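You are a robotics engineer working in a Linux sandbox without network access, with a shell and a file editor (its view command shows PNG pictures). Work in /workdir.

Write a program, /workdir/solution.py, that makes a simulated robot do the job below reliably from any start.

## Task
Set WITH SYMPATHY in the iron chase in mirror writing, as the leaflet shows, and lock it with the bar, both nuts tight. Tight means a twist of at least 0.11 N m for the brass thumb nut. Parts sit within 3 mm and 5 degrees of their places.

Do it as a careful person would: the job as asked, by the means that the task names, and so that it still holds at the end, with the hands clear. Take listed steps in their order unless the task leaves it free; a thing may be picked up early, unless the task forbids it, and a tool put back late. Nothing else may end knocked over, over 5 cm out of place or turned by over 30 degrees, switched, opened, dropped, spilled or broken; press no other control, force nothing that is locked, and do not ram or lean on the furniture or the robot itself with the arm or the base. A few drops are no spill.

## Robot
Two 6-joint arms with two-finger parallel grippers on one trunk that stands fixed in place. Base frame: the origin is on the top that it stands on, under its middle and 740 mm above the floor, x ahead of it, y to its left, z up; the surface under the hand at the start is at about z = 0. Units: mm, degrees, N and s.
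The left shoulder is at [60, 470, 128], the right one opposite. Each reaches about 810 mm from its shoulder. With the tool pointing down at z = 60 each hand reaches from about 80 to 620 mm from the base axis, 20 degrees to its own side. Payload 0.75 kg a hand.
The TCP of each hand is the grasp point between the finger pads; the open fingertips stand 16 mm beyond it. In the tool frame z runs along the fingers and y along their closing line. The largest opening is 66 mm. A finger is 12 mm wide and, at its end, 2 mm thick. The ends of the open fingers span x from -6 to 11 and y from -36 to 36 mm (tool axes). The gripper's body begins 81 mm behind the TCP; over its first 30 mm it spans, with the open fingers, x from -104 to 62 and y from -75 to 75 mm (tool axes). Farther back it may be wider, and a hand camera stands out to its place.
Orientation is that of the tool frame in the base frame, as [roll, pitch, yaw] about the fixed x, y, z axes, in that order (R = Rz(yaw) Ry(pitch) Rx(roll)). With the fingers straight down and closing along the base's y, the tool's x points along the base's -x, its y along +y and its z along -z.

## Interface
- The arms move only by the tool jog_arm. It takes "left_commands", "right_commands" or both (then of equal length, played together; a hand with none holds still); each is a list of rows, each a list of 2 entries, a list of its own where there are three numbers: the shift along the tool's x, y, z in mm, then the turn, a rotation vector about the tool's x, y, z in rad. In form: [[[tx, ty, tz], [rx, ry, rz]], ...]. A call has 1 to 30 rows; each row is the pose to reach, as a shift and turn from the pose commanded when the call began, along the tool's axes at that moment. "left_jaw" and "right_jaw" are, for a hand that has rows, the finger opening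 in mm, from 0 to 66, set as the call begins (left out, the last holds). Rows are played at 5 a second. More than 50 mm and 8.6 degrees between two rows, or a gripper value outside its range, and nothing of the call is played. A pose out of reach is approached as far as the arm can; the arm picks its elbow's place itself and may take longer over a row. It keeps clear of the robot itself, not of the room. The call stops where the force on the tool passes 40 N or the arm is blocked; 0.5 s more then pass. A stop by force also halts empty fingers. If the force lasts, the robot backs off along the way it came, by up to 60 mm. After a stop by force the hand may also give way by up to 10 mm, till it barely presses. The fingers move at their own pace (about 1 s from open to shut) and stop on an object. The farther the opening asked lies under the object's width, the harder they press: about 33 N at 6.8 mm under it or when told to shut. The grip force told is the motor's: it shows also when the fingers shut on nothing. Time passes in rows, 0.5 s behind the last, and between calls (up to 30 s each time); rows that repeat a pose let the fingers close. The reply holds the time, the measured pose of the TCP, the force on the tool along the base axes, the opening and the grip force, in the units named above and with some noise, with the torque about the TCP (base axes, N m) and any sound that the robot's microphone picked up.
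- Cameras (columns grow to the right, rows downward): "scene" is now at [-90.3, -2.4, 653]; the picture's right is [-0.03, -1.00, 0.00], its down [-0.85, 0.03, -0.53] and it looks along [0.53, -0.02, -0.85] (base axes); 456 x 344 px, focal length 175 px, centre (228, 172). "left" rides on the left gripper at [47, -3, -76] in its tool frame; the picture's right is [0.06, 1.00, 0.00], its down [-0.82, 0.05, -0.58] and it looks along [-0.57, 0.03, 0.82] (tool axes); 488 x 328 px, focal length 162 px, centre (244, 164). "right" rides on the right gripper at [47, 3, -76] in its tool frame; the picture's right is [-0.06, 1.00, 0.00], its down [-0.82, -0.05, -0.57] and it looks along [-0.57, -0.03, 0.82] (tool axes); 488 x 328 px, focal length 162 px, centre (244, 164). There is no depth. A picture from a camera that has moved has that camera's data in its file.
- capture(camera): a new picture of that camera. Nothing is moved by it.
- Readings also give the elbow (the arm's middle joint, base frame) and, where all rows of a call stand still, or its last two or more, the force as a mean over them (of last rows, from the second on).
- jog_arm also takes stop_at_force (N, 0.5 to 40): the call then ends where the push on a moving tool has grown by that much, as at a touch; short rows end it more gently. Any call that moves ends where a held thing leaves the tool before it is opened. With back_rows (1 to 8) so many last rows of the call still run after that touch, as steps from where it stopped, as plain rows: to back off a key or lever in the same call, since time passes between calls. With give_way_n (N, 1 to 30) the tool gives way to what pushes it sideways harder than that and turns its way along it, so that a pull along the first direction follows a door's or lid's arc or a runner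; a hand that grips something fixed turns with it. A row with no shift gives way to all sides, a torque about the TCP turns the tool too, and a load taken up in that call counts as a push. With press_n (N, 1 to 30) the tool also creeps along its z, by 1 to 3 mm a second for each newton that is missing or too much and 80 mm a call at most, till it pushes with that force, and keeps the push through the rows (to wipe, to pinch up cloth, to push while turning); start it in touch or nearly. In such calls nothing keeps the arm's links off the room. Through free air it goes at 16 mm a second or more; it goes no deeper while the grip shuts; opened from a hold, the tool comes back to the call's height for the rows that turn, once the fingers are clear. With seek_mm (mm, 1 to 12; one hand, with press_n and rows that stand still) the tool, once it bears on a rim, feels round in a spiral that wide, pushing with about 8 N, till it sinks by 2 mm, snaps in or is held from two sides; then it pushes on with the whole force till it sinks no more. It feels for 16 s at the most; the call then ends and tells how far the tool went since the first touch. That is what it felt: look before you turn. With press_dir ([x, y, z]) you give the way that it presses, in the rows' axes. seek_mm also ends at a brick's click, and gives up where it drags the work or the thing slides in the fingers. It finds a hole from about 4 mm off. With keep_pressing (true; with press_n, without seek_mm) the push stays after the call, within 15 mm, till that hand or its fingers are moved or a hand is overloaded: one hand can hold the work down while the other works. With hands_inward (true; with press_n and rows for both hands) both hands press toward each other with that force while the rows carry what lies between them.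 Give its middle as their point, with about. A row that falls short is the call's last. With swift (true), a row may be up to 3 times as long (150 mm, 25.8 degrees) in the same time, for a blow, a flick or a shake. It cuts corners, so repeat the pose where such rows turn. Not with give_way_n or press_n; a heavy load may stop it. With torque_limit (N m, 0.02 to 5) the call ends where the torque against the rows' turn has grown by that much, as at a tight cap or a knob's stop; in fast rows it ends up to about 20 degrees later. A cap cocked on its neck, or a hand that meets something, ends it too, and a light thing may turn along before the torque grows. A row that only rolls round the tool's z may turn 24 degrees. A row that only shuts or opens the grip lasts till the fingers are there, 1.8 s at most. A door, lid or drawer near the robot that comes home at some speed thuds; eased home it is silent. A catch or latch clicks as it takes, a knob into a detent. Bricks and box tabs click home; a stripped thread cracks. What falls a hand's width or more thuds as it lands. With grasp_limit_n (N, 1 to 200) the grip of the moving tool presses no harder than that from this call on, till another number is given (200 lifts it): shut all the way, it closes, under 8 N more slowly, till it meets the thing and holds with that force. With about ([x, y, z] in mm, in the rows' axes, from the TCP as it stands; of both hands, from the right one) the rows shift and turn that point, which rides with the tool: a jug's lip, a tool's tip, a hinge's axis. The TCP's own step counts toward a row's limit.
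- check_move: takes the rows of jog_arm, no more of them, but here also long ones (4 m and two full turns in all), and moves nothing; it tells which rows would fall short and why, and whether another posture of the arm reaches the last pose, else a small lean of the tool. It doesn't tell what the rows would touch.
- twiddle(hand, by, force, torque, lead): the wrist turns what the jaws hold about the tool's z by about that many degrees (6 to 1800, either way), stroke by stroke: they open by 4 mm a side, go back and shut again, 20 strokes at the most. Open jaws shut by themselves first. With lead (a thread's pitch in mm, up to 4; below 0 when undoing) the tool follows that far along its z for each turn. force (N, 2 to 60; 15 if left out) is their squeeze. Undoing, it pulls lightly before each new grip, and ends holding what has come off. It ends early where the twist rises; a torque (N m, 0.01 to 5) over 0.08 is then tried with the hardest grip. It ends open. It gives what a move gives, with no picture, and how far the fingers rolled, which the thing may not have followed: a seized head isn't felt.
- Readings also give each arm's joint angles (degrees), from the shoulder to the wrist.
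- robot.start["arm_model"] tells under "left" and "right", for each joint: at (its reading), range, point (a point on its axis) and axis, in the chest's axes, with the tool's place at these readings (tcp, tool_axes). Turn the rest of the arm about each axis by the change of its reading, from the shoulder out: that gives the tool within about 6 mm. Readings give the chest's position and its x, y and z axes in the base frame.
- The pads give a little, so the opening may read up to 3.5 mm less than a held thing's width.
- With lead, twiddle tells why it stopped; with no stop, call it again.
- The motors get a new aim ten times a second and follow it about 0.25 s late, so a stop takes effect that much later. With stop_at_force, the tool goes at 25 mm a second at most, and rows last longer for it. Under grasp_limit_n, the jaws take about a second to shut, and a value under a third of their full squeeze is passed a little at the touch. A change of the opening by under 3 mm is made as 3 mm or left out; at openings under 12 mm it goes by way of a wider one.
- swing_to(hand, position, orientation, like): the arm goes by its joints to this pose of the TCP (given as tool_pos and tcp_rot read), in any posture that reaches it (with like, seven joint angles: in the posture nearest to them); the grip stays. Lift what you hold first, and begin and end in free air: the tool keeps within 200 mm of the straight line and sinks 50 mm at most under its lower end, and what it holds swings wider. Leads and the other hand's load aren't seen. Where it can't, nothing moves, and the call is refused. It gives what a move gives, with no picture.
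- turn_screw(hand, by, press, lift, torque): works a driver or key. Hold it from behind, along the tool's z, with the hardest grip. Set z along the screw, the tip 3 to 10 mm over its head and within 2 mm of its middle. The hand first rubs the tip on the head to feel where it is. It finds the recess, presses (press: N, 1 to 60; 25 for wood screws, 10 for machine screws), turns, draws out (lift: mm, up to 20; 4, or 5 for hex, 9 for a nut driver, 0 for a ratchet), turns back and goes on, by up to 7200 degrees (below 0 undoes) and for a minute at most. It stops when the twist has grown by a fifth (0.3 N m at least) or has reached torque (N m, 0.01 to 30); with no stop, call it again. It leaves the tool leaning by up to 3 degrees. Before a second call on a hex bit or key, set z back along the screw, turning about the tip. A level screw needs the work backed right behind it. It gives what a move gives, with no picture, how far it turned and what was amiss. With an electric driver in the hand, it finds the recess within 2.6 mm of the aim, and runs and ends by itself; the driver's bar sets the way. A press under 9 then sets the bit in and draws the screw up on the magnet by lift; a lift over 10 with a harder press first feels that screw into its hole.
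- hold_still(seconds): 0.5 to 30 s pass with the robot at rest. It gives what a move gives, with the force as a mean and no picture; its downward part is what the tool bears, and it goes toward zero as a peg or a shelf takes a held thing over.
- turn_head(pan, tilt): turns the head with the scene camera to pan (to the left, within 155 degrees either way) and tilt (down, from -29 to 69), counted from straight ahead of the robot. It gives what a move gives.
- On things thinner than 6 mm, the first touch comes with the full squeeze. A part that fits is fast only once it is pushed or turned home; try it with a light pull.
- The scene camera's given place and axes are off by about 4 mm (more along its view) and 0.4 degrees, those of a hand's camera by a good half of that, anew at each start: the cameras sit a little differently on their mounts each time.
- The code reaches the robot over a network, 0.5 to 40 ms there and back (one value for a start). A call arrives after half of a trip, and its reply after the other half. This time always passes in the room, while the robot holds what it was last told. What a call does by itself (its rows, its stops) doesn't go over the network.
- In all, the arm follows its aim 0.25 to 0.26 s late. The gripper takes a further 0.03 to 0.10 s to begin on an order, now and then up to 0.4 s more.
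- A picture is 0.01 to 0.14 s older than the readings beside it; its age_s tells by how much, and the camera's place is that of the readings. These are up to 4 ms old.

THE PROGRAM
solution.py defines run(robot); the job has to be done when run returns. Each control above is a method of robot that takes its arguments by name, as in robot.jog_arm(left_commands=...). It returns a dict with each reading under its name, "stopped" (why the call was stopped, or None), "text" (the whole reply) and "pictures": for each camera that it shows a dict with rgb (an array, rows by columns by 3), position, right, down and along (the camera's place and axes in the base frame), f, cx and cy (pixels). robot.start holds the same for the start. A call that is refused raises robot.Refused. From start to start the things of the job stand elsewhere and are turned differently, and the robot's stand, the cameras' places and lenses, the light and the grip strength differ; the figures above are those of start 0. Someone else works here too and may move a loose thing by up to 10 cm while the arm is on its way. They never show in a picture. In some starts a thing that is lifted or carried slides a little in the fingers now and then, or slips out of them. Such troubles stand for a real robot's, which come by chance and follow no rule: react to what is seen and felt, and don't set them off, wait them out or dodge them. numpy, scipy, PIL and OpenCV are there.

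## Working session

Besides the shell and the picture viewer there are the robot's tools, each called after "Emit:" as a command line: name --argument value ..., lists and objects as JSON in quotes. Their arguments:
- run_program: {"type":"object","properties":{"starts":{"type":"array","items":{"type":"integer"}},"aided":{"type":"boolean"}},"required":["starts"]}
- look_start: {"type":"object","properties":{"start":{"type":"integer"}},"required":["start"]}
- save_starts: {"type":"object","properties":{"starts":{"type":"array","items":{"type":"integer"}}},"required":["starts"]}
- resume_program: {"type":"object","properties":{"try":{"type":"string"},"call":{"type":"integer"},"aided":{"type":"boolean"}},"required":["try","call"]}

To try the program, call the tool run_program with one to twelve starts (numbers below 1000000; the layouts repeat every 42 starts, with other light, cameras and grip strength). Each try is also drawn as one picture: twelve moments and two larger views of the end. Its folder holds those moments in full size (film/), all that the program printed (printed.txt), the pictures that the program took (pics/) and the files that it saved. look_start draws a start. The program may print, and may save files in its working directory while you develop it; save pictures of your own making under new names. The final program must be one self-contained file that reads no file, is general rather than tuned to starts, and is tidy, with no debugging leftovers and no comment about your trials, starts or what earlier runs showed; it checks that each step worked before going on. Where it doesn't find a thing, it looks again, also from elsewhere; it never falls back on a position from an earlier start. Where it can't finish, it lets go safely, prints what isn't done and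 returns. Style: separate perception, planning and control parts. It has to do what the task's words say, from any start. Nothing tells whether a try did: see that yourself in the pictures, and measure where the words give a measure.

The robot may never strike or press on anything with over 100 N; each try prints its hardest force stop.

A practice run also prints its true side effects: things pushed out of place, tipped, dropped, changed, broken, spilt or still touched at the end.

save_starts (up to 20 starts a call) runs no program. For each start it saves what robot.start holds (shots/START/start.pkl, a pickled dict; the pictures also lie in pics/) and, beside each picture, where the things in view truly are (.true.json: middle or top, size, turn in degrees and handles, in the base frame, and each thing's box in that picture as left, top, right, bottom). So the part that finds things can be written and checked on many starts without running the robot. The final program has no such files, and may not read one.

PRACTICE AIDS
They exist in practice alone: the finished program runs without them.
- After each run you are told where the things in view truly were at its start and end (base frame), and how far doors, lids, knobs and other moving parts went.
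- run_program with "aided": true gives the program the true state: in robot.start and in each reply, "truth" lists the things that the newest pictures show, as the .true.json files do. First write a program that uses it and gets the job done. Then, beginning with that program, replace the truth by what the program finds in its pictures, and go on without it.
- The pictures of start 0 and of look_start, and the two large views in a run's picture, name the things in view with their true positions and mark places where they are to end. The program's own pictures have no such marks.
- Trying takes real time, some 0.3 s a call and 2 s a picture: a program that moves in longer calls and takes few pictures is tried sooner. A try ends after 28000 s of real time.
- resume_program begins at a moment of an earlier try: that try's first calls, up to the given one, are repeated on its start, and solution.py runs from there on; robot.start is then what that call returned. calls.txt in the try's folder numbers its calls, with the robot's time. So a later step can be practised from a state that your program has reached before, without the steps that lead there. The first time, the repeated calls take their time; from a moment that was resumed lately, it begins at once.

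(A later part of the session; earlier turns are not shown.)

```bash
cd /workdir; cat src/40_parts.py
```

```text
# ======================================================================================================
# Perception: the parts
# ======================================================================================================

RANDOM = np.random.default_rng(0)
FLAT = (3, 3, 1e-3, 1e-5, 1e-5, 0.15)
CUBE_TURNS = Rotation.create_group('O').as_matrix().round()


def ray_hits(eye, rays, solids, margin=0.0):
    """How far along each of the rays it enters each of the solids; infinite where it misses."""
    frames, halves = np.array([frame for frame, _ in solids]), np.array([half - margin for _, half in solids])[:, None]
    start = (eye - frames[:, None, :3, 3]) @ frames[:, :3, :3]
    pace = 1 / (rays @ frames[:, :3, :3] + 1e-9)
    first, second = (-halves - start) * pace, (halves - start) * pace
    enter, leave = np.minimum(first, second).max(-1), np.maximum(first, second).min(-1)
    return np.where((enter < leave) & (leave > 0), enter, np.inf)


def screened(eye, points, solids):
    """Which of the points lie behind one of the solids, seen from the eye."""
    if not len(solids) or not len(points):
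        return np.zeros(len(points), bool)
    return (ray_hits(eye, points - eye, solids, 0.6) < 1).any(0)


def scenery(view, parts):
    """The colour class and the tone that each pixel would have if there were only these upright parts."""
    depths, colours = np.full(view.labels.shape, np.inf), np.zeros_like(view.labels)
    tones = np.zeros(view.labels.shape, np.float32)
    for part in parts:
        pixels = np.argwhere(view.outline(part).T)
        depth = ray_hits(view.frame[:3, 3], view.rays(pixels + 0.5) @ view.frame[:3, :3].T, part.solids()).min(0)
        front = depth < depths[pixels[:, 1], pixels[:, 0]]
        at = pixels[front, 1], pixels[front, 0]
        depths[at], colours[at], tones[at] = depth[front], part.shape.colour, part.shape.tone
        if part.shape.name in BLOCKS:
            face = apply(inverse(part.frame), view.on_level(pixels[front] + 0.5, part.centre[2] + BLOCK_HEIGHT / 2 - 1))
            tones[at] *= 1 - part.shape.ink[np.int32(np.clip(face[:, :2] + (24, 16), 0, (47, 31))) @ (32, 1)]
    return colours, tones


def foreground(view, parts, shape):
    """A copy of a view without these parts: they count as hidden where they look like the shape, else as mat."""
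    colours, tones = view.scenery = view.scenery or scenery(view, parts)
    known = (view.labels == shape.colour) & ndimage.maximum_filter(colours == shape.colour, 5)
    known &= (view.tones > ndimage.minimum_filter(tones, 3) - 0.35) & (view.tones < ndimage.maximum_filter(tones, 3) + 0.35)
    result = copy.copy(view)
    result.labels = np.where(known, np.where(np.abs(view.tones - shape.tone) < 0.4, HIDDEN, MAT), view.labels)
    return result


def views_of(views, points, count):
    """The views that show most of these points, and show them largest."""
    merit = [(view.labels_at(points) != HIDDEN).mean() / np.linalg.norm(points.mean(0) - view.frame[:3, 3]) ** 2
             for view in views]
    return [views[index] for index in np.argsort(merit)[::-1][:count] if merit[index] > 1 / 600 ** 2]


def visible_edges(view, edges, frame, solids):
    toward = unit(apply(inverse(frame), view.frame[:3, 3]) - edges[:, :3])
    facing = np.minimum((edges[:, 6:9] * toward).sum(1), (edges[:, 9:12] * toward).sum(1))
    edges = edges[facing > edges[:, 18]]
    points = apply(frame, edges[:, :3])
    return edges[(view.labels_at(points) != HIDDEN) & ~screened(view.frame[:3, 3], points, solids)]


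def find_edges(view, edges, frame, reach):
    """Searches across each edge's image. Returns the normals, the offsets found, their clarity and weight."""
    points = apply(frame, edges[:, :3])
    pixels = view.project(points)
    along = 10 * (view.project(points + 0.1 * edges[:, 3:6] @ frame[:3, :3].T) - pixels)
    outward = view.project(points + 0.1 * edges[:, 12:15] @ frame[:3, :3].T) - pixels
    tangent = unit(along)
    normal = tangent[:, ::-1] * (1, -1)
    normal *= np.where((normal * outward).sum(1, keepdims=True) < 0, -1, 1)
    offsets = np.arange(-reach - 1.5, reach + 1.6, 0.5)
    profile = 0
    for aside in (-0.8, 0, 0.8):
        at = ((pixels + aside * tangent - 0.5)[:, None] + normal[:, None] * offsets[:, None]).astype(np.float32)
        profile = profile + cv2.remap(view.rgb, at, None, cv2.INTER_CUBIC, borderMode=cv2.BORDER_REPLICATE) / 3
    step = (profile[:, :-4] - profile[:, 4:]) * view.balance
    size = np.linalg.norm(step, axis=-1)
    clarity = size / np.sqrt(profile[:, 2:-2].mean(-1) + 20)
    peak = (size[:, 1:-1] >= size[:, :-2]) & (size[:, 1:-1] > size[:, 2:])
    tinted = (step[:, 1:-1] * edges[:, None, 15:18]).sum(-1) >= -0.03 * size[:, 1:-1]
    merit = np.sqrt(clarity[:, 1:-1]) * peak * tinted / (1 + (offsets[3:-3] / reach) ** 2)
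    each, best = np.arange(len(edges)), merit.argmax(1) + 1
    before, top, after = (size[each, best + k] for k in (-1, 0, 1))
    found = offsets[best + 2] + 0.25 * np.clip((after - before) / np.maximum(2 * top - before - after, 1e-6), -1, 1)
    clarity = np.clip(clarity[each, best] / 1.2, 0, 1) ** 2 * (merit.max(1) > 0)
    return normal, (pixels * normal).sum(1) + found, clarity, np.minimum(np.linalg.norm(along, axis=1) / 3, 1)


def fit_edges(part, views, solids, reaches, spread=(5, 5, 5, 0.2, 0.2, 0.2), axes=np.eye(3)):
    """Moves a part till its edges lie on those in the views; spread tells how far, along and about the axes."""
    start, axes = part.frame, np.kron(np.eye(2), axes)
    prior = axes @ np.diag(np.array(spread, float) ** -2) @ axes.T
    own = part.solids() if len(part.shape.boxes) > 1 else []
    shown = [(view, visible_edges(view, part.shape.edges, start, solids + own)) for view in views]
    shown = [(view, edges) for view, edges in shown if len(edges)]
    part.match = part.gain = part.support = 0.0
    if not shown:
        return part
    local = np.vstack([edges[:, :3] for _, edges in shown])
    cameras = np.concatenate([np.tile(view.frame, (len(edges), 1, 1)) for view, edges in shown])
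    lenses = np.vstack([np.tile(view.lens, (len(edges), 1)) for view, edges in shown])
    for reach in reaches:
        normal, target, clarity, weight = map(np.concatenate, zip(*[
            find_edges(view, edges, part.frame, reach) for view, edges in shown]))
        plane = np.c_[normal * lenses[:, :1], (normal * lenses[:, 1:]).sum(1) - target]
        plane = np.einsum('nij,nj->ni', cameras[:, :3, :3], plane)
        for width in (reach / 2, reach / 3, reach / 4):
            points = apply(part.frame, local)
            sight = points - cameras[:, :3, 3]
            slope = plane / (sight * cameras[:, :3, 2]).sum(1, keepdims=True)
            error, slope = (slope * sight).sum(1), np.c_[slope, np.cross(points - part.centre, slope)]
            trust = weight * clarity / (1 + (error / width) ** 2) ** 2
            information = slope.T @ (slope * trust[:, None])
            pull = prior @ difference(start, part.frame) - slope.T @ (trust * error)
            part.frame = nudged(part.frame, np.linalg.solve(information + prior, pull))
    matched = weight * clarity / (1 + (error / 0.7) ** 4)
    part.support, part.information = weight.sum(), information
    part.match, part.gain = matched.sum() / (part.support + 3), matched.sum() - 0.4 * part.support
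    return part


def box_rotations(boxes):
    tilts = Rotation.from_rotvec(np.c_[boxes[:, 4:6], np.zeros(len(boxes))])
    return (tilts * Rotation.from_rotvec(boxes[:, 3:4] * UP)).as_matrix()


class Silhouettes:
    """Rates boxes (x, y, foot, yaw, two tilts, half size) by the area of one colour that their images cover."""

    SIGNS = lattice(*[(-1, 1)] * 3)
    # Each face's corners, in the order in which they run round it as seen from outside.
    FACES = np.array([[0, 1, 3, 2], [0, 4, 5, 1], [0, 2, 6, 4], [4, 6, 7, 5], [2, 3, 7, 6], [1, 5, 7, 3]])
    EDGES = np.array([pair for pair in itertools.combinations(range(8), 2) if pair[0] ^ pair[1] in (1, 2, 4)])

    def __init__(self, views, worth, place, known=()):
        self.views, self.sums = views, []
        for view in views:
            area, taken = np.float32(worth)[view.labels], np.any([view.outline(part) for part in known], 0)
            sums = np.cumsum(cv2.GaussianBlur(np.where(taken, np.minimum(area, 0), area), (0, 0), 1), axis=1)
            sums -= sums[:, int(np.clip(view.project(place)[0], 0, sums.shape[1] - 1)), None]
            sight = place - view.frame[:3, 3]
            self.sums.append(sums * np.float32(150 * (sight @ view.frame[:3, 2]) ** 3 / (sight @ sight) / view.lens[0] ** 2))
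        rounds = [set(zip(face, np.roll(face, -1))) for face in self.FACES]
        self.sense = np.array([[((b, a) in sides) - ((a, b) in sides) for a, b in self.EDGES] for sides in rounds])

    def rate(self, boxes):
        rotations, halves = box_rotations(boxes), boxes[:, 6:]
        centres = boxes[:, :3] + (np.abs(rotations[:, 2]) * halves).sum(1, keepdims=True) * UP
        corners = centres[:, None] + (self.SIGNS * halves[:, None]) @ rotations.transpose(0, 2, 1)
        count = 6 if halves.max() < 30 else 16
        places, total = ((np.arange(count) + 0.5) / count)[:, None], 0
        for view, sums in zip(self.views, self.sums):
            eye = np.einsum('nj,nji->ni', view.frame[:3, 3] - centres, rotations)
            outline = np.c_[eye < -halves, eye > halves] @ self.sense
            pixels = view.project(corners)
            start, run = pixels[:, self.EDGES[:, 0]], pixels[:, self.EDGES[:, 1]] - pixels[:, self.EDGES[:, 0]]
            at = np.clip(start[:, :, None] + run[:, :, None] * places - (1, 0.5), -9, 999).astype(np.float32)
            values = cv2.remap(sums, at.reshape(len(boxes), -1, 2), None, cv2.INTER_LINEAR, borderMode=cv2.BORDER_REPLICATE)
            area = (values.reshape(len(boxes), 12, count).mean(2) * run[..., 1] * outline).sum(1)
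            total = total + area * (((corners - view.frame[:3, 3]) @ view.frame[:3, 2]).min(1) > 20)
        return total / len(self.views)

    def search(self, boxes, spread, penalty=lambda boxes: 0, rounds=14):
        for index in range(rounds + 1):
            best = boxes[np.argsort(penalty(boxes) - self.rate(boxes))[:10]]
            steps = RANDOM.normal(size=(110, 9)) * (RANDOM.random((110, 9)) < 0.6) * spread * 0.84 ** index
            boxes = np.vstack([best, best[RANDOM.integers(len(best), size=110)] + steps])
        box = best[:1]
        rotation, half = box_rotations(box)[0], box[0, 6:]
        return pose(rotation, box[0, :3] + np.abs(rotation[2]) @ half * UP), half


def block_misfit(boxes):
    """How far the sizes of boxes are from that of any block."""
    halves = boxes[:, 6:][:, list(itertools.permutations(range(3)))]
    return 4 * ((halves - np.clip(halves, (5.8, 14.9, 10.5), (22.2, 14.9, 11))) ** 2).sum(2).min(1)


def ink_on_face(views, frame, solids):
    """How much of each square millimetre of a block's glyph face looks inked, and how well it is seen."""
    points = apply(frame, lattice(np.arange(48) - 23.5, np.arange(32) - 15.5, [BLOCK_HEIGHT / 2 - 1]))
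    ink, weight = np.zeros((2, len(points)))
    for view in views:
        sight = view.frame[:3, 3] - apply(frame, UP * BLOCK_HEIGHT / 2)
        facing = unit(sight) @ frame[:3, 2]
        if facing > 0.25:
            seen = np.nonzero(view.labels_at(points) == WOOD)[0]
            seen = seen[~screened(view.frame[:3, 3], points[seen], solids)]
            sharpness = (facing * 150 / np.linalg.norm(sight)) ** 2
            ink[seen] += sharpness * (1 - view.labels_at(points[seen], view.tones))
            weight[seen] += sharpness
    return ink / (weight + 1e-9), weight / (weight + 0.3)


def legibility(part, views, solids):
    """How much of a block's glyph is seen where it should be: near 1 for all, 0 or less for none."""
    (ink, weight), glyph = ink_on_face(views, part.frame, solids), part.shape.ink
    return weight @ (glyph * (2 * ink - glyph)) / (glyph @ glyph)


def read_block(views, frame, half, solids, count=4):
    """The likeliest blocks to fill a box, by its size and the glyph seen on one of its faces."""
    ranked = []
    for rotation in CUBE_TURNS:
        size, turned = np.abs(rotation.T @ half), frame @ pose(rotation)
        misfits = {shape: 3 * ((size - shape.half + 0.8 * UP) ** 2).sum() for shape in BLOCKS.values()}
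        if min(misfits.values()) < 45:
            turned = turned @ shift(z=0.8)
            ink, weight = ink_on_face(views, turned, solids)
            ranked += [(misfit - weight @ (shape.ink * (2 * ink - shape.ink)) + 0.01 * lean(turned), shape, turned)
                       for shape, misfit in misfits.items()]
    return [Part(shape, turned) for _, shape, turned in sorted(ranked, key=lambda entry: entry[0])[:count]]


def occupancy(views, points, colour):
    """How surely each point lies in something of a colour, by the views that look down on it."""
    votes, seen = np.zeros((2, len(points)))
    for view in views:
        sight = view.frame[:3, 3] - points
        steep = np.nonzero(sight[:, 2] > 0.5 * np.linalg.norm(sight, axis=1))[0]
        labels = view.labels_at(points[steep])
        seen[steep] += labels != HIDDEN
        votes[steep] += labels == colour
    return np.maximum(2 * votes - seen, 0) / np.maximum(seen, 2)


def covered(places, part, margin):
    """Which of the places on the table lie under a part, or within a margin of it."""
    return (np.abs(apply(inverse(part.frame), places + part.centre[2] * UP)) < part.shape.half + margin).all(1)


def footprint_fits(cells, half, pitch):
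    """For each cell, how well a part's footprint there fits the occupied cells, and at which yaw."""
    reach = int(np.hypot(*half[:2]) / pitch) + 3
    offsets = lattice(*[np.arange(-reach, reach + 1) * pitch] * 2)
    yaws = np.arange(0, np.pi, 4 * DEG) if half.max() > 30 else [0]
    fits = []
    for yaw in yaws:
        beyond = (np.abs(offsets @ rz(yaw)[:2, :2]) - half[:2]).max(1).reshape(2 * reach + 1, -1)
        inside, around = beyond <= 0, (beyond > 4) & (beyond < 12)
        kernel = inside / inside.sum() - (0.7 if half.max() > 30 else 0.3) * around / around.sum()
        fits.append(cv2.filter2D(cells, -1, np.float32(kernel), borderType=cv2.BORDER_CONSTANT))
    return np.max(fits, 0), np.array(yaws)[np.argmax(fits, 0)]


class Bench:
    """The parts as last seen."""

    PITCH = 4.0
    WORTH = {WOOD: (0, -1, -1, -1, 1, -0.3), BRASS: (0, -0.6, -1, -1, -0.2, 1), STEEL: (0, -1, 0, 1, 0, 0)}

    def __init__(self):
        self.parts = []

    def of(self, shape):
        return [part for part in self.parts if part.shape is shape]

    @property
    def chase(self):
        return self.of(CHASE)[0]

    @property
    def forme(self):
        """The chase and what is set in it."""
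        return [part for part in self.parts if part.set or part.shape is CHASE]

    @property
    def loose(self):
        return [part for part in self.parts if not part.set and part.shape is not CHASE]

    def solids(self, centre, radius, but=None):
        near = [part for part in self.parts if part is not but
                and np.linalg.norm(part.centre - centre) < radius + np.linalg.norm(part.shape.half)]
        return [MAT_SOLID] + [solid for part in near for solid in part.solids()]

    def around(self, part, but=None):
        return self.solids(part.centre, np.linalg.norm(part.shape.half) + 25, but or part)

    def level(self, places, chase=True):
        """The height of the table, the mat or the chase's floor at these places."""
        height = MAT_TOP * (np.abs(places[..., :2]) < MAT_HALF + 1).all(-1)
        for part in self.of(CHASE) * chase:
            inside = (np.abs((places[..., :2] - part.centre[:2]) @ part.frame[:2, :2]) < CHASE_HALF[:2]).all(-1)
            height = np.where(inside, part.centre[2] + CHASE_FLOOR, height)
        return height

    def supports(self, place, radius):
        """The heights of the faces round a place on which a part may lie."""
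        eye, rays = np.r_[place[:2], 2000], lattice(*[np.linspace(-radius, radius, 7)] * 2, [-2000])
        hits = ray_hits(eye, rays, [MAT_SOLID] + [solid for part in self.forme for solid in part.solids()])
        return np.unique(np.round(2000 * np.maximum(1 - hits.min(0), 0)))

    def foregrounds(self, views, shape):
        return [foreground(view, self.forme, shape) for view in views] if self.forme else views

    def _laid_flat(self, shape, frame):
        """The part lying on the face that is nearly down in this pose; None if there is no such face."""
        axis = np.abs(frame[2, :3]).argmax()
        upright = frame[:3, axis] * np.sign(frame[2, axis])
        gap = self.level(frame[:3, 3], shape is not CHASE) + shape.half[axis] - frame[2, 3]
        if np.delete(np.abs(frame[2, :3]) * shape.half, axis).max() > 2.6 + shape.half.max() / 35 or abs(gap) > 5:
            return None
        return Part(shape, nudged(frame, np.r_[gap * UP, np.cross(upright, UP)]))

    def fit(self, part, views, reaches=(4, 2.5, 1.5), but=None):
        """Fits a part to the views: lying flat if it seems to, else freely."""
        solids, start = self.around(part, but), part.frame
        fit_edges(part, views, solids, reaches, (3, 3, 1.5, 0.04, 0.04, 0.2) if part.flat else (4, 4, 4, 0.2, 0.2, 0.2))
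        part.frame, part.flat, part.views = settled(part.shape, part.frame), False, views
        for frame, near in ((part.frame, (2, 1.5)), (start, reaches)):
            flat = None if part.flat else self._laid_flat(part.shape, frame)
            if flat and fit_edges(flat, views, solids, near, FLAT).match > (0.75 if part.shape is STRIP else 0.85) * part.match:
                part.frame, part.match, part.gain, part.flat = flat.frame, flat.match, flat.gain, True
        part.sure = part.match > 0.55 and (part.sure or part.shape.name not in BLOCKS)
        return part

    def refit(self, part, views):
        """Fits a part that may have slid a little: from its pose, and from places round that if need be."""
        starts = [part.frame] + [shift(*spot) @ part.frame for radius in (2.5, 5.5) for spot in circle(radius, 6)]
        tries = [self.fit(Part(part.shape, part.frame), views, (5, 3, 2, 1.5), part)]
        if tries[0].match < 0.65:
            tries += [self.fit(Part(part.shape, start), views, but=part) for start in starts]
        best = max(tries, key=lambda found: found.gain)
        part.frame, part.flat, part.views, part.match, part.gain = best.frame, best.flat, views, best.match, best.gain
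        part.sure = best.sure or part.sure and best.match > 0.55
        return part

    def track(self, part, view):
        """Fits a part to a new view, starting from where it was. Returns how far off that was, None if it's gone."""
        spread = FLAT if part.flat else (2.5, 2.5, 1.2, 0.05, 0.05, 0.1)
        found = fit_edges(Part(part.shape, part.frame), [view], self.around(part), (4, 2.5, 1.5), spread)
        self.last = found  #dev
        if found.match < np.clip(0.6 * part.match, 0.38, 0.5):
            return None
        moved = np.linalg.norm(found.corners - part.corners, axis=1).max()
        part.frame, part.views = found.frame, part.views[-7:] * int(moved < 2.5) + [view]
        return moved

    def read_again(self, part):
        """Reads a block anew from its views. True if it is the same block, lying the same way."""
        found = self.best_block(part.views, part.frame, part.shape.half, part)
        if found is None:
            return True
        same = found.shape is part.shape and any(
            np.linalg.norm(difference(found.frame @ turned, part.frame)[3:]) < 0.5 for turned in symmetries(part.shape))
        say('    read', same, desc(found))  #dev
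        if not same and found.gain > fit_edges(Part(part.shape, part.frame), part.views, self.around(part), (1.5,)).gain:
            self.parts[self.parts.index(part)] = found
            return False
        part.sure = found.sure and same
        return True

    def move(self, part, frame):
        """Gives a part a new pose; the chase takes along what is set in it."""
        for other in self.parts if part.shape is CHASE else ():
            if other.set:
                other.frame = frame @ inverse(part.frame) @ other.frame
        part.frame = frame

    def best_block(self, views, frame, half, but=None):
        solids = self.solids(frame[:3, 3], 50, but)
        choices = [self.fit(choice, views, but=but) for choice in read_block(views, frame, half, solids)]
        if not choices:
            return None
        block = max(choices, key=lambda part: part.gain)
        block.sure = block.match > 0.55 and legibility(block, views, solids) > 0.5
        return block

    def find_block(self, views, place):
        """Finds a block near a place: first lying level, then leaning anyhow."""
        silhouettes = Silhouettes(self.foregrounds(views, BLOCKS['W']), self.WORTH[WOOD], place, [
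            part for part in self.loose if part.shape.colour == WOOD and part.sure
            and np.linalg.norm(part.centre - place) < 35 + part.shape.half.max()])
        boxes = np.r_[place[:2], 0, 0, 0, 0, 13, 13, 12] + RANDOM.uniform(-1, 1, (400, 9)) * (7, 7, 0, 0.8, 0, 0, 7, 7, 4)
        supports, spread = self.supports(place, 10), np.array([3, 3, 0, 0.2, 0, 0, 2, 2, 2])
        boxes[:, 2] = RANDOM.choice(supports, 400)
        found = [self.best_block(views, *silhouettes.search(boxes, spread, block_misfit))]
        for _ in range(2):
            if found[-1] is None or found[-1].match < 0.6:
                boxes[:, 2] = RANDOM.uniform(supports[0] - 3, supports[-1] + 3, 400)
                boxes[:, 3:6] = RANDOM.uniform(-1, 1, (400, 3)) * (np.pi, 0.6, 0.6)
                spread[2:6] = 3, 0.25, 0.25, 0.25
                found.append(self.best_block(views, *silhouettes.search(boxes, spread, block_misfit, 20)))
        return max(filter(None, found), key=lambda part: part.gain, default=None)

    def find_other(self, shape, views, place, yaw):
        """Finds a part that isn't a block, in the same way. Of a nut, the outline of its head is looked for."""
        silhouettes = Silhouettes(self.foregrounds(views, shape), self.WORTH[shape.colour], place)
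        half, lift = ((10, 10, 5.5), 9) if shape is NUT else (shape.half, 0)
        boxes = np.array([np.r_[place[:2], foot + lift, yaw, 0, 0, half] for foot in self.supports(place, max(half))])
        leaning = {CHASE: [], NUT: [rz(a) @ ry(b) for a, b in lattice(range(0, 360, 30), (45, 90, 135)) * DEG]}.get(
            shape, [ry(angle * DEG) for angle in range(0, 180, 30)])
        level = [np.eye(3), {CHASE: rz(np.pi), NUT: rx(np.pi)}.get(shape, ry(np.pi / 2))]
        found = []
        for stances, spread in ((level, (3, 3, lift / 3, 0.03, 0, 0)), (level + leaning, (4, 4, 5, 0.05, 0.08, 0.08))):
            if not found or leaning and max(part.match for part in found) < 0.72:
                frame, _ = silhouettes.search(boxes, np.r_[spread, 0, 0, 0])
                found += [self.fit(Part(shape, frame @ pose(stance) @ shift(z=-lift / 2)), views) for stance in stances]
        say('     stances', *[f'{part.gain:.0f}' for part in found])  #dev
        return max(found, key=lambda part: part.gain)

    def has_room(self, part):
        """Whether a part can be there: it neither floats nor lies in another."""
        if any((np.abs(apply(inverse(other.frame), part.centre)) < other.shape.half + 3).all() for other in self.loose):
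            return False
        skin = np.vstack([box_points(centre - half, centre + half, 5, 0) for centre, half in part.shape.boxes])
        cores = [(frame, half - 3.5) for other in self.forme for frame, half in other.solids()]
        return clearance(part.frame, skin, self.around(part)) < 7 and clearance(shift(z=9) @ part.frame, skin, [
            (shift(z=9) @ frame, half) for frame, half in cores]) > 0

    def lacks(self, shape):
        """Whether a part of a shape is still to be found; None stands for any block."""
        if shape:
            return len(self.of(shape)) < NEEDED[shape]
        return any(sum(part.sure or part.set for part in self.of(block)) < NEEDED[block] for block in BLOCKS.values())

    def _occupied(self, views, places, shape):
        """How surely something like a shape, and not yet known, stands at each of the places."""
        views, ground = self.foregrounds(views, shape), places + self.level(places, False)[:, None] * UP
        cells = np.max([occupancy(views, ground + height * UP, shape.colour) for height in (5, 12, 19)], 0)
        for chase in self.of(CHASE):
            over = covered(places, chase, 10)
            for height in (26, 33, 40):
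                cells[over] = np.maximum(cells[over], occupancy(views, ground[over] + height * UP, shape.colour))
        cells[(np.abs(apply(inverse(LEAFLET_SOLID[0]), places + 12 * UP)) < LEAFLET_SOLID[1]).all(1)] = 0
        for part in self.loose:
            cells[covered(places, part, 5)] = 0
        return np.float32(cells)

    def discover(self, views, low, high):
        """Adds the parts that the views show between two corners and that aren't known yet."""
        axes = [np.arange(a, b, self.PITCH) for a, b in zip(low, high)]
        places = lattice(*axes, [0.0])
        for shape in filter(self.lacks, (CHASE, BAR, NUT, STRIP, None)):
            cells = self._occupied(views, places, shape or BLOCKS['W']).reshape(len(axes[0]), -1)
            fits, yaws = map(np.ravel, footprint_fits(cells, shape.half if shape else np.ones(3) * 8, self.PITCH))
            for _ in range(6 if shape else 30):
                index = fits.argmax()
                if fits[index] < 0.35 or not self.lacks(shape):
                    break
                place = places[index] + (self.level(places[index], False) + 12) * UP
                outline = apply(pose(rz(yaws[index]), place), (shape or NUT).corners)
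                chosen = views_of(views, np.vstack([outline, place]), 7)
                part = chosen and (self.find_other(shape, chosen, place, yaws[index]) if shape
                                   else self.find_block(chosen, place))
                say('   seed', shape and shape.name, place, f'{fits[index]:.2f}', part and desc(part), part and self.has_room(part))  #dev
                fits[np.linalg.norm(places - places[index], axis=1) < (30 if shape else 12)] = 0
                if part and part.match > (0.45 if self.forme and within(part, self.chase) else 0.35) and self.has_room(part):
                    self.parts.append(part)
                    fits[covered(places, part, 7)] = 0
```

```bash
cd /workdir; cat src/60_plan.py
```

```text
SAFE_HEIGHT = 60.0
PUSH_OPENING, NUT_OPENING = 56, 35
NEVER = np.inf
STANCES = [np.eye(3)] + [turned(angle) for turned in (ry, rx) for angle in (np.pi / 2, -np.pi / 2)] + [rx(np.pi)]
NUT_HOLD = pose(ry(np.pi), (3.3, 0, NUT_HALF[2] - 15 + TIP[2]))
Pick = collections.namedtuple('Pick', 'cost arm grasp opening')
Move = collections.namedtuple('Move', 'cost part pick target rest')


class Grasp(collections.namedtuple('Grasp', 'hold width cost roll', defaults=[0.0])):
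    """The tool's pose on a part. Fingers that come in rolled aside turn the part to themselves as they shut."""

    @property
    def entry(self):
        return self.hold @ pose(rx(self.roll), TIP) @ shift(*-TIP) if self.roll else self.hold


def grasp_at(tip, closing, approach, width, cost):
    return Grasp(pose(np.c_[np.cross(closing, approach), closing, approach], tip) @ shift(*-TIP), width, cost)


def shallow_grasps(shape, axis, top, depth, pitches):
    """Grasps from above whose fingertips reach just so deep, as the chase's walls allow no more."""
    return [grasp_at((top - depth + 5 * abs(np.sin(pitch))) * UP, sign * np.eye(3)[axis],
                     turn(pitch * np.eye(3)[axis]) @ -UP, 2 * shape.half[axis], (pitch / (25 * DEG)) ** 2)
            for pitch in np.array(pitches) * DEG for sign in (-1, 1)]


def slid(grasps, distances):
    return [Grasp(shift(y=distance) @ grasp.hold, grasp.width, grasp.cost + abs(distance) / 20)
            for distance in distances for grasp in grasps]


@functools.lru_cache
def setting_grasps(shape):
    """The grasps in which a part can be put in its place."""
    if shape is NUT:
        return [Grasp(yaw @ NUT_HOLD, 2 * NUT_HALF[0], 0) for yaw in symmetries(NUT)]
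    if shape is BAR:
        return shallow_grasps(shape, 0, shape.half[2], 9, (0, -12, 12, -24, 24))
    if shape is STRIP:
        return slid(shallow_grasps(shape, 0, shape.half[2], 6, (0, -12, 12, -24, 24)), (0, -22, 22))
    return shallow_grasps(shape, 1, shape.half[2] - GLYPH_HEIGHT, 6.3, (0, -10, 10, -20, 20, -30, 30))


@functools.lru_cache
def carrying_grasps(shape):
    """Grasps through a part's middle from all round it."""
    if shape is NUT:
        closings, tip = [(rz(yaw)[:, 0], 2 * NUT_HALF[0], 0) for yaw in np.arange(0, 180, 30) * DEG], 3 * UP
    else:
        axes = (0, 2) if shape in (STRIP, BAR) else (0, 1, 2)
        closings, tip = [(np.eye(3)[axis], 2 * shape.half[axis], axis == 2) for axis in axes], -UP
    grasps = [grasp_at(tip, sign * closing, turn(angle * closing) @ (np.eye(3)[0] if closing[2] else -UP), width, cost)
              for closing, width, cost in closings for sign in (-1, 1) for angle in np.arange(0, 360, 10) * DEG]
    return slid(grasps, (0, -35, 35, -70, 70)) if shape is STRIP else grasps


@functools.lru_cache
def awkward_grasps(shape):
    """Grasps for a part that is hemmed in: nearer to its outside, off its middle or with the hand leaning away."""
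    grasps = []
    for hold, width, cost, _ in carrying_grasps(shape):
        spare = max((shape.half / (np.abs(hold[:3, 2]) + 1e-6)).min() - 6, 0)
        grasps += [Grasp(hold @ shift(aside, 0, -back * spare), width, cost + 2 * back + abs(roll + aside) / 5, roll * DEG)
                   for back in (0, 1) for aside, roll in ((0, 0), (-4, 0), (4, 0), (0, -10), (0, 10), (0, -18), (0, 18))]
    return grasps


def backed_off(tools, height=SAFE_HEIGHT + 18):
    """The poses from which the tool comes in along its fingers, and from which its camera sees the goal."""
    tips = tools[..., 2, 3] + tools[..., 2, :3] @ TIP
    result = np.array(tools)
    result[..., :3, 3] -= tools[..., :3, 2] * 48
    result[..., 2, 3] += np.maximum(height - tips + 48 * tools[..., 2, 2], 0)
    return result


class Planner:
    """Chooses grasps, resting places, ways and viewpoints that the arms reach and that touch nothing."""

    def __init__(self, bench, arms, base):
        self.bench, self.arms, self.base = bench, arms, base
        self.failures = []
        self.fixtures = [MAT_SOLID, LEAFLET_SOLID, (base @ shift(z=300), np.array([50, 50, 300]))]
        self.fixtures += [(shift(47, y, MAT_TOP + 4), np.array([3.5, 3.5, 4])) for y in (-152, 152)]
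        for arm in arms:
            foot = base @ shift(*arm.chain.shoulder[:2])
            self.fixtures += [(foot @ pose(rz(yaw * DEG)), np.array([101, 42, 16])) for yaw in (0, 45, 90, 135)]
            self.fixtures += [(foot @ pose(rz(yaw * DEG)), np.array([58, 45, 160])) for yaw in (0, 60, 120)]

    def obstacles(self, *but):
        return self.fixtures + [solid for part in self.bench.parts if part not in but for solid in part.solids()]

    def strain(self, arm, tools):
        """What it costs an arm to work at these poses; infinite where it can't."""
        joints = arm.solve(tools)
        slack = np.minimum(arm.chain.slack(joints), arm.chain.slack(arm.solve(backed_off(tools))))
        tilt = np.arccos(np.clip(-tools[..., 2, 2], -1, 1))
        wrist = tools[..., :2, 3] - 130 * tools[..., :2, 2]
        crowding = sum(np.exp((160 - np.linalg.norm(wrist - column[:2, 3], axis=-1)) / 30)
                       for column in (self.base, arm.calibration.shoulder))
        cost = 3 * np.exp(-np.maximum(slack, 0) / (7 * DEG)) + (tilt / (30 * DEG)) ** 2 + np.minimum(crowding, 5)
        cost = cost + (np.maximum(65 * DEG - np.nan_to_num(joints[..., 2]), 0) / (25 * DEG)) ** 2
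        for failed_arm, failed in self.failures:
            if failed_arm is arm:
                apart = np.linalg.norm((tools - failed)[..., :3, :] * (40, 40, 40, 1), axis=(-2, -1))
                cost = cost + 3 * np.exp(-(apart / 25) ** 2)
        return np.where((slack > 2 * DEG) & (tilt < 52 * DEG), cost, NEVER)

    def _arc(self, arm, start, end, points):
        """Postures from one to another, lifted where the hand or its load would sink on the way."""
        postures = np.linspace(start, end, 2 + int(np.abs(end - start)[:5].max() / (6 * DEG) + abs(end - start)[5] / (20 * DEG)))
        tools = np.array([arm.tool_at(joints) for joints in postures])
        lowest = (tools[:, 2, :3] @ points[:, :3].T).min(1) + tools[:, 2, 3]
        tools[1:-1, 2, 3] += np.maximum(min(SAFE_HEIGHT + 15, max(lowest[0], lowest[-1], SAFE_HEIGHT)) - lowest[1:-1], 0)
        return list(arm.solve(tools[1:]))

    def route(self, arm, start, goal, load=None, carried=None, before=(), after=(), room=4.0):
        """A free way from a posture to a tool pose, or None; the robot is asked about the whole trip."""
        points = hand_points(66) if load is None else np.vstack([hand_points(50), load])
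        solids, end = self.obstacles(carried), arm.solve(goal)
        ends = [arm.tool_at(start), goal]
        raised = [shift(z=max(150 - tool[2, 3], 0)) @ tool for tool in ends]
        central = [shift(x=np.clip(-10 - tool[0, 3], -110, 130)) @ tool for tool in raised]
        for vias in ([], raised, central, central[:1], central[1:]):
            stops = [start] + [arm.solve(tool) for tool in vias] + [end]
            if arm.chain.slack(np.array(stops[1:])).min() <= 0:
                continue
            path = [joints for a, b in zip(stops, stops[1:]) for joints in self._arc(arm, a, b, points)]
            if (arm.chain.slack(np.array(path)).min() > -4 * DEG
                    and all(clearance(arm.tool_at(joints), points, solids) > room for joints in path[:-1])
                    and arm.permits([*before, *path, *after])):
                return path
        return None

    def _pick(self, part, arm, grasp, cost):
        """The pick with the widest opening that leaves the fingers room, or None."""
        tool, solids = part.frame @ grasp.entry, self.obstacles(part)
        shut = clearance(tool, hand_points(round(grasp.width)), solids)
        for spare in (14, 9, 6) if shut > 1 else ():
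            room = min(shut, clearance(tool, hand_points(round(grasp.width + spare)), solids))
            if room > (1 if spare == 6 else min(shut - 0.5, 2.5)):
                return Pick(cost + 3 * np.exp(-room / 1.5) + (14 - spare) / 10, arm, grasp, round(grasp.width + spare))
        return None

    def _picks(self, part, grasps, extra=None):
        tools, picks = part.frame @ np.array([grasp.entry for grasp in grasps]), []
        for arm in self.arms:
            costs = self.strain(arm, tools) + [grasp.cost for grasp in grasps] + (extra[arm] if extra else 0)
            picks += [self._pick(part, arm, grasps[index], costs[index]) for index in np.nonzero(costs < NEVER)[0]]
        return sorted(filter(None, picks), key=lambda pick: pick.cost)

    def _workable(self, move):
        arm, hold = move.pick.arm, move.pick.grasp.hold
        take, leave = move.part.frame @ move.pick.grasp.entry, move.target @ hold
        above, load = arm.solve(backed_off(take)), load_points(move.part.shape, inverse(hold))
        there = self.route(arm, arm.joints, backed_off(take), after=[arm.solve(take)])
        return there is not None and self.route(arm, above, shift(z=55) @ leave, load, move.part, there,
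                                                [arm.solve(leave)]) is not None

    def _setting_costs(self, shape, goals):
        """For each arm and setting grasp, the cheapest of the goals and its cost."""
        grasps = setting_grasps(shape)
        tools = np.array(goals)[:, None] @ np.array([grasp.hold for grasp in grasps])
        free = np.array([[clearance(tool, hand_points(40), self.fixtures) > 2 for tool in row] for row in tools])
        costs = {arm: np.where(free, self.strain(arm, tools), NEVER) for arm in self.arms}
        return grasps, {arm: cost.min(0) for arm, cost in costs.items()}, {arm: cost.argmin(0) for arm, cost in costs.items()}

    def direct(self, part, goals):
        """A move that takes a part straight to one of its goals, or None."""
        grasps, costs, best = self._setting_costs(part.shape, goals)
        for pick in self._picks(part, grasps, costs)[:8]:
            index = next(index for index, grasp in enumerate(grasps) if grasp is pick.grasp)
            move = Move(pick.cost, part, pick, goals[best[pick.arm][index]], None)
            if self._workable(move):
                return move
        return None

    def _free_spots(self, part):
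        """Places on the mat with room round them, and a cost for how crowded each is."""
        spots = lattice(np.arange(-115.0, 116, 23), np.arange(-375.0, 376, 25), [MAT_TOP + 6])
        room = (MAT_HALF + 25 - np.abs(spots[:, :2])).min(1)
        for frame, half in self.obstacles(part)[1:]:
            room = np.minimum(room, np.linalg.norm(np.maximum(np.abs(apply(inverse(frame), spots)) - half, 0), axis=1))
        return spots[room > 26] * (1, 1, 0), 4 * np.exp((26 - room[room > 26]) / 14)

    @staticmethod
    def _releases(shape, pick, stance):
        """The ways to hold a part on or nearly on a face so that it settles there, each with a cost."""
        closing, approach = pick.grasp.hold[:3, 1:3].T
        if abs(stance[2] @ closing) < 0.1:
            footing = 7 if shape is NUT else np.abs(np.cross(stance[2], closing)) @ shape.half
            steadiness = max(np.arctan2(footing, np.abs(stance[2]) @ shape.half) / DEG - 15, 0) * (footing < 30)
            tilts = [tilt * closing for tilt in (0, -10, 10, -20, 20) if abs(tilt) <= steadiness]
        else:
            tilts = np.array([(0, -45, 0), (0, 45, 0)] if shape is BAR else [])
        for tilt in tilts:
            rotation = stance @ turn(tilt * DEG)
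            release = pose(rotation, np.abs(rotation[2]) @ shape.half * UP)
            if shape is NUT and stance[2, 2] > 0.9:
                release[2, 3] -= 5.8 * np.sin(lean(release))
            if rotation[2] @ approach < -np.cos(46 * DEG):
                yield tilt @ tilt / 14 ** 2, release

    def _restings(self, part, picks, goals=None):
        """Moves that lay a part down elsewhere, the best first: upright, and where it can then be set."""
        spots, crowding = self._free_spots(part)
        yaws = np.arange(0, 360, 30) * DEG
        places = np.array([pose(rz(yaw), spot + MAT_TOP * UP) for spot in spots for yaw in yaws])
        ways = np.linalg.norm(places[:, :3, 3] - part.centre, axis=1)
        worth = np.repeat(crowding, len(yaws)) + ways / 400 + 2 * (ways < 30)
        if goals:
            grasps, costs, _ = self._setting_costs(part.shape, goals)
            tools = places[:, None] @ shift(z=part.shape.half[2]) @ np.array([grasp.hold for grasp in grasps])
            onward = [self.strain(arm, tools) + costs[arm] + [grasp.cost for grasp in grasps] for arm in self.arms]
            worth += np.minimum(np.min(onward, (0, 2)), 15)
            worth += np.linalg.norm(places[:, :3, 3] - goals[0][:3, 3], axis=1) / 400
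        solids, load = self.obstacles(part), load_points(part.shape, np.eye(4))

        def has_room(move):
            hand = hand_points(round(move.pick.grasp.width + 10))
            return (clearance(move.target @ move.pick.grasp.hold, hand, solids) > 1.5
                    and clearance(shift(z=3) @ move.target, load, solids[1:]) > 8)

        for stance in STANCES[:1] if part.shape in (STRIP, BAR) else STANCES:
            moves, rest = [], pose(stance, np.abs(stance[2]) @ part.shape.half * UP)
            for pick in picks:
                for cost, release in self._releases(part.shape, pick, stance):
                    total = pick.cost + cost + worth + self.strain(pick.arm, places @ release @ pick.grasp.hold)
                    moves += [Move(total[index], part, pick, places[index] @ release, places[index] @ rest)
                              for index in np.argsort(total)[:12 + 400 // len(picks)] if total[index] < NEVER]
            yield from itertools.islice(filter(has_room, sorted(moves, key=lambda move: move.cost)[:600]), 12)

    def relay(self, part, goals=None):
        """A move that takes a part to a better place on the mat, or None."""
        for grasps in (carrying_grasps, awkward_grasps):
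            picks = self._picks(part, grasps(part.shape))[:120]
            move = next(filter(self._workable, self._restings(part, picks, goals)), None) if picks else None
            if move:
                return move
        return None

    def unload(self, arm):
        """A move that lays down what a hand holds, or None."""
        hold, load = inverse(arm.held), load_points(arm.load.shape, arm.held)
        moves = self._restings(arm.load, [Pick(0, arm, Grasp(hold, arm.opening + 1, 0), 0)])
        return next((move for move in moves
                     if self.route(arm, arm.joints, shift(z=55) @ move.target @ hold, load, arm.load)), None)

    def make_room(self, part):
        """A move that takes away a loose neighbour of a part that can't be gripped."""
        points = load_points(part.shape, np.eye(4))
        gaps = {other: clearance(shift(z=50) @ part.frame, points, [(shift(z=50) @ frame, half) for frame, half in other.solids()])
                for other in self.bench.loose if other is not part}
        near = sorted((other for other in gaps if gaps[other] < 20), key=gaps.get)
        return next(filter(None, map(self.relay, near[:3])), None)

    def next_move(self, parts, goals):
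        """The next move toward having one of the parts at a goal: straight there, by way of the mat, or of a neighbour."""
        for plan in (lambda part: self.direct(part, goals), lambda part: self.relay(part, goals), self.make_room):
            moves = list(filter(None, map(plan, parts)))
            if moves:
                return min(moves, key=lambda move: move.cost)
        return None

    def push(self, slot):
        """The arm and the tool pose at which open fingers just touch a strip that lies in its place."""
        tools, tips = [], hand_points(PUSH_OPENING)[:, :3]
        for tilt in np.array([-10, 0, 10, 20]) * DEG:
            tool = pose(tool_down(0, tilt), (0, 0, 6 - STRIP_HALF[2])) @ shift(*-TIP)
            low = apply(tool, tips)[apply(tool, tips)[:, 2] < STRIP_HALF[2] + 1]
            tools.append(self.bench.chase.frame @ slot.frame @ shift(-low[:, 0].max() - STRIP_HALF[0] - ROUNDING) @ tool)
        return self.easiest(tools)

    def easiest(self, tools):
        """The arm and the one of these tool poses that suit each other best."""
        choices = [(cost + arm.parked + np.abs(arm.solve(tool) - arm.joints)[5] / 3, arm, tool)
                   for arm in self.arms for cost, tool in zip(self.strain(arm, np.array(tools)), tools) if cost < NEVER]
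        return min(choices, key=lambda choice: choice[0])[1:] if choices else None

    def viewpoints(self, points, normals, count, heights, tilts, pitch, seen=(), arms=None):
        """Picks arms and tool poses whose pictures together show these bits of surface best."""
        reach = 1.3 * max(heights)
        axes = [np.arange(low - reach, high + reach, pitch) for low, high in zip(points.min(0)[:2], points.max(0)[:2])]
        places = lattice(*axes, heights)
        places = places[(places[:, 0] > -230) & (places[:, 0] < 140)]
        rotations = [tool_down(yaw, tilt) for yaw in np.arange(0, 360, 30) * DEG for tilt in np.array(tilts) * DEG]
        tools = np.tile(np.array([pose(rotation) for rotation in rotations]), (len(places), 1, 1))
        tools[:, :3, 3] = np.repeat(places, len(rotations), axis=0)
        arms = arms or self.arms
        strains = np.array([self.strain(arm, tools) + 0.5 * arm.parked for arm in arms])
        usable = np.nonzero(strains.min(0) < 6)[0]
        usable = RANDOM.permutation(usable)[:int(1.2e6 / len(points))]
        tools, strain, takers = tools[usable], strains.min(0)[usable], strains.argmin(0)[usable]

        def shown(cameras):
            sight = np.float32(points)[None] - np.float32(cameras[:, None, :3, 3])
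            distance = np.linalg.norm(sight, axis=-1)
            x, y, z = np.moveaxis(sight @ np.float32(cameras[:, :3, :3]), -1, 0)
            free = (np.abs(x) < 1.3 * z) & (np.abs(y) < 0.9 * z) & ((y < -0.3 * z) | (np.abs(x) < 0.22 * z + 0.25 * np.maximum(y, 0)))
            facing = np.maximum(-(sight * np.float32(normals)).sum(-1) / distance, 0)
            return free * (facing * 150 / np.maximum(distance, 130)) ** 2

        showing = shown(tools @ np.array([arm.calibration.mount for arm in arms])[takers])
        need = np.exp(-1.5 * shown(np.array([view.frame for view in seen])).sum(0)) if seen else np.ones(len(points))
        showing, chosen, solids = 1 - np.exp(-1.5 * showing), [], self.obstacles()
        for _ in range(count):
            merit = showing @ np.float32(need) * np.exp(-strain / 12)
            for index in np.argsort(-merit)[:40]:
                arm, strain[index] = arms[takers[index]], NEVER
                if clearance(tools[index], hand_points(66), solids) > 12 and self.route(arm, arm.joints, tools[index]):
                    chosen.append((arm, tools[index]))
                    need = need * (1 - showing[index])
                    break
        return chosen
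```

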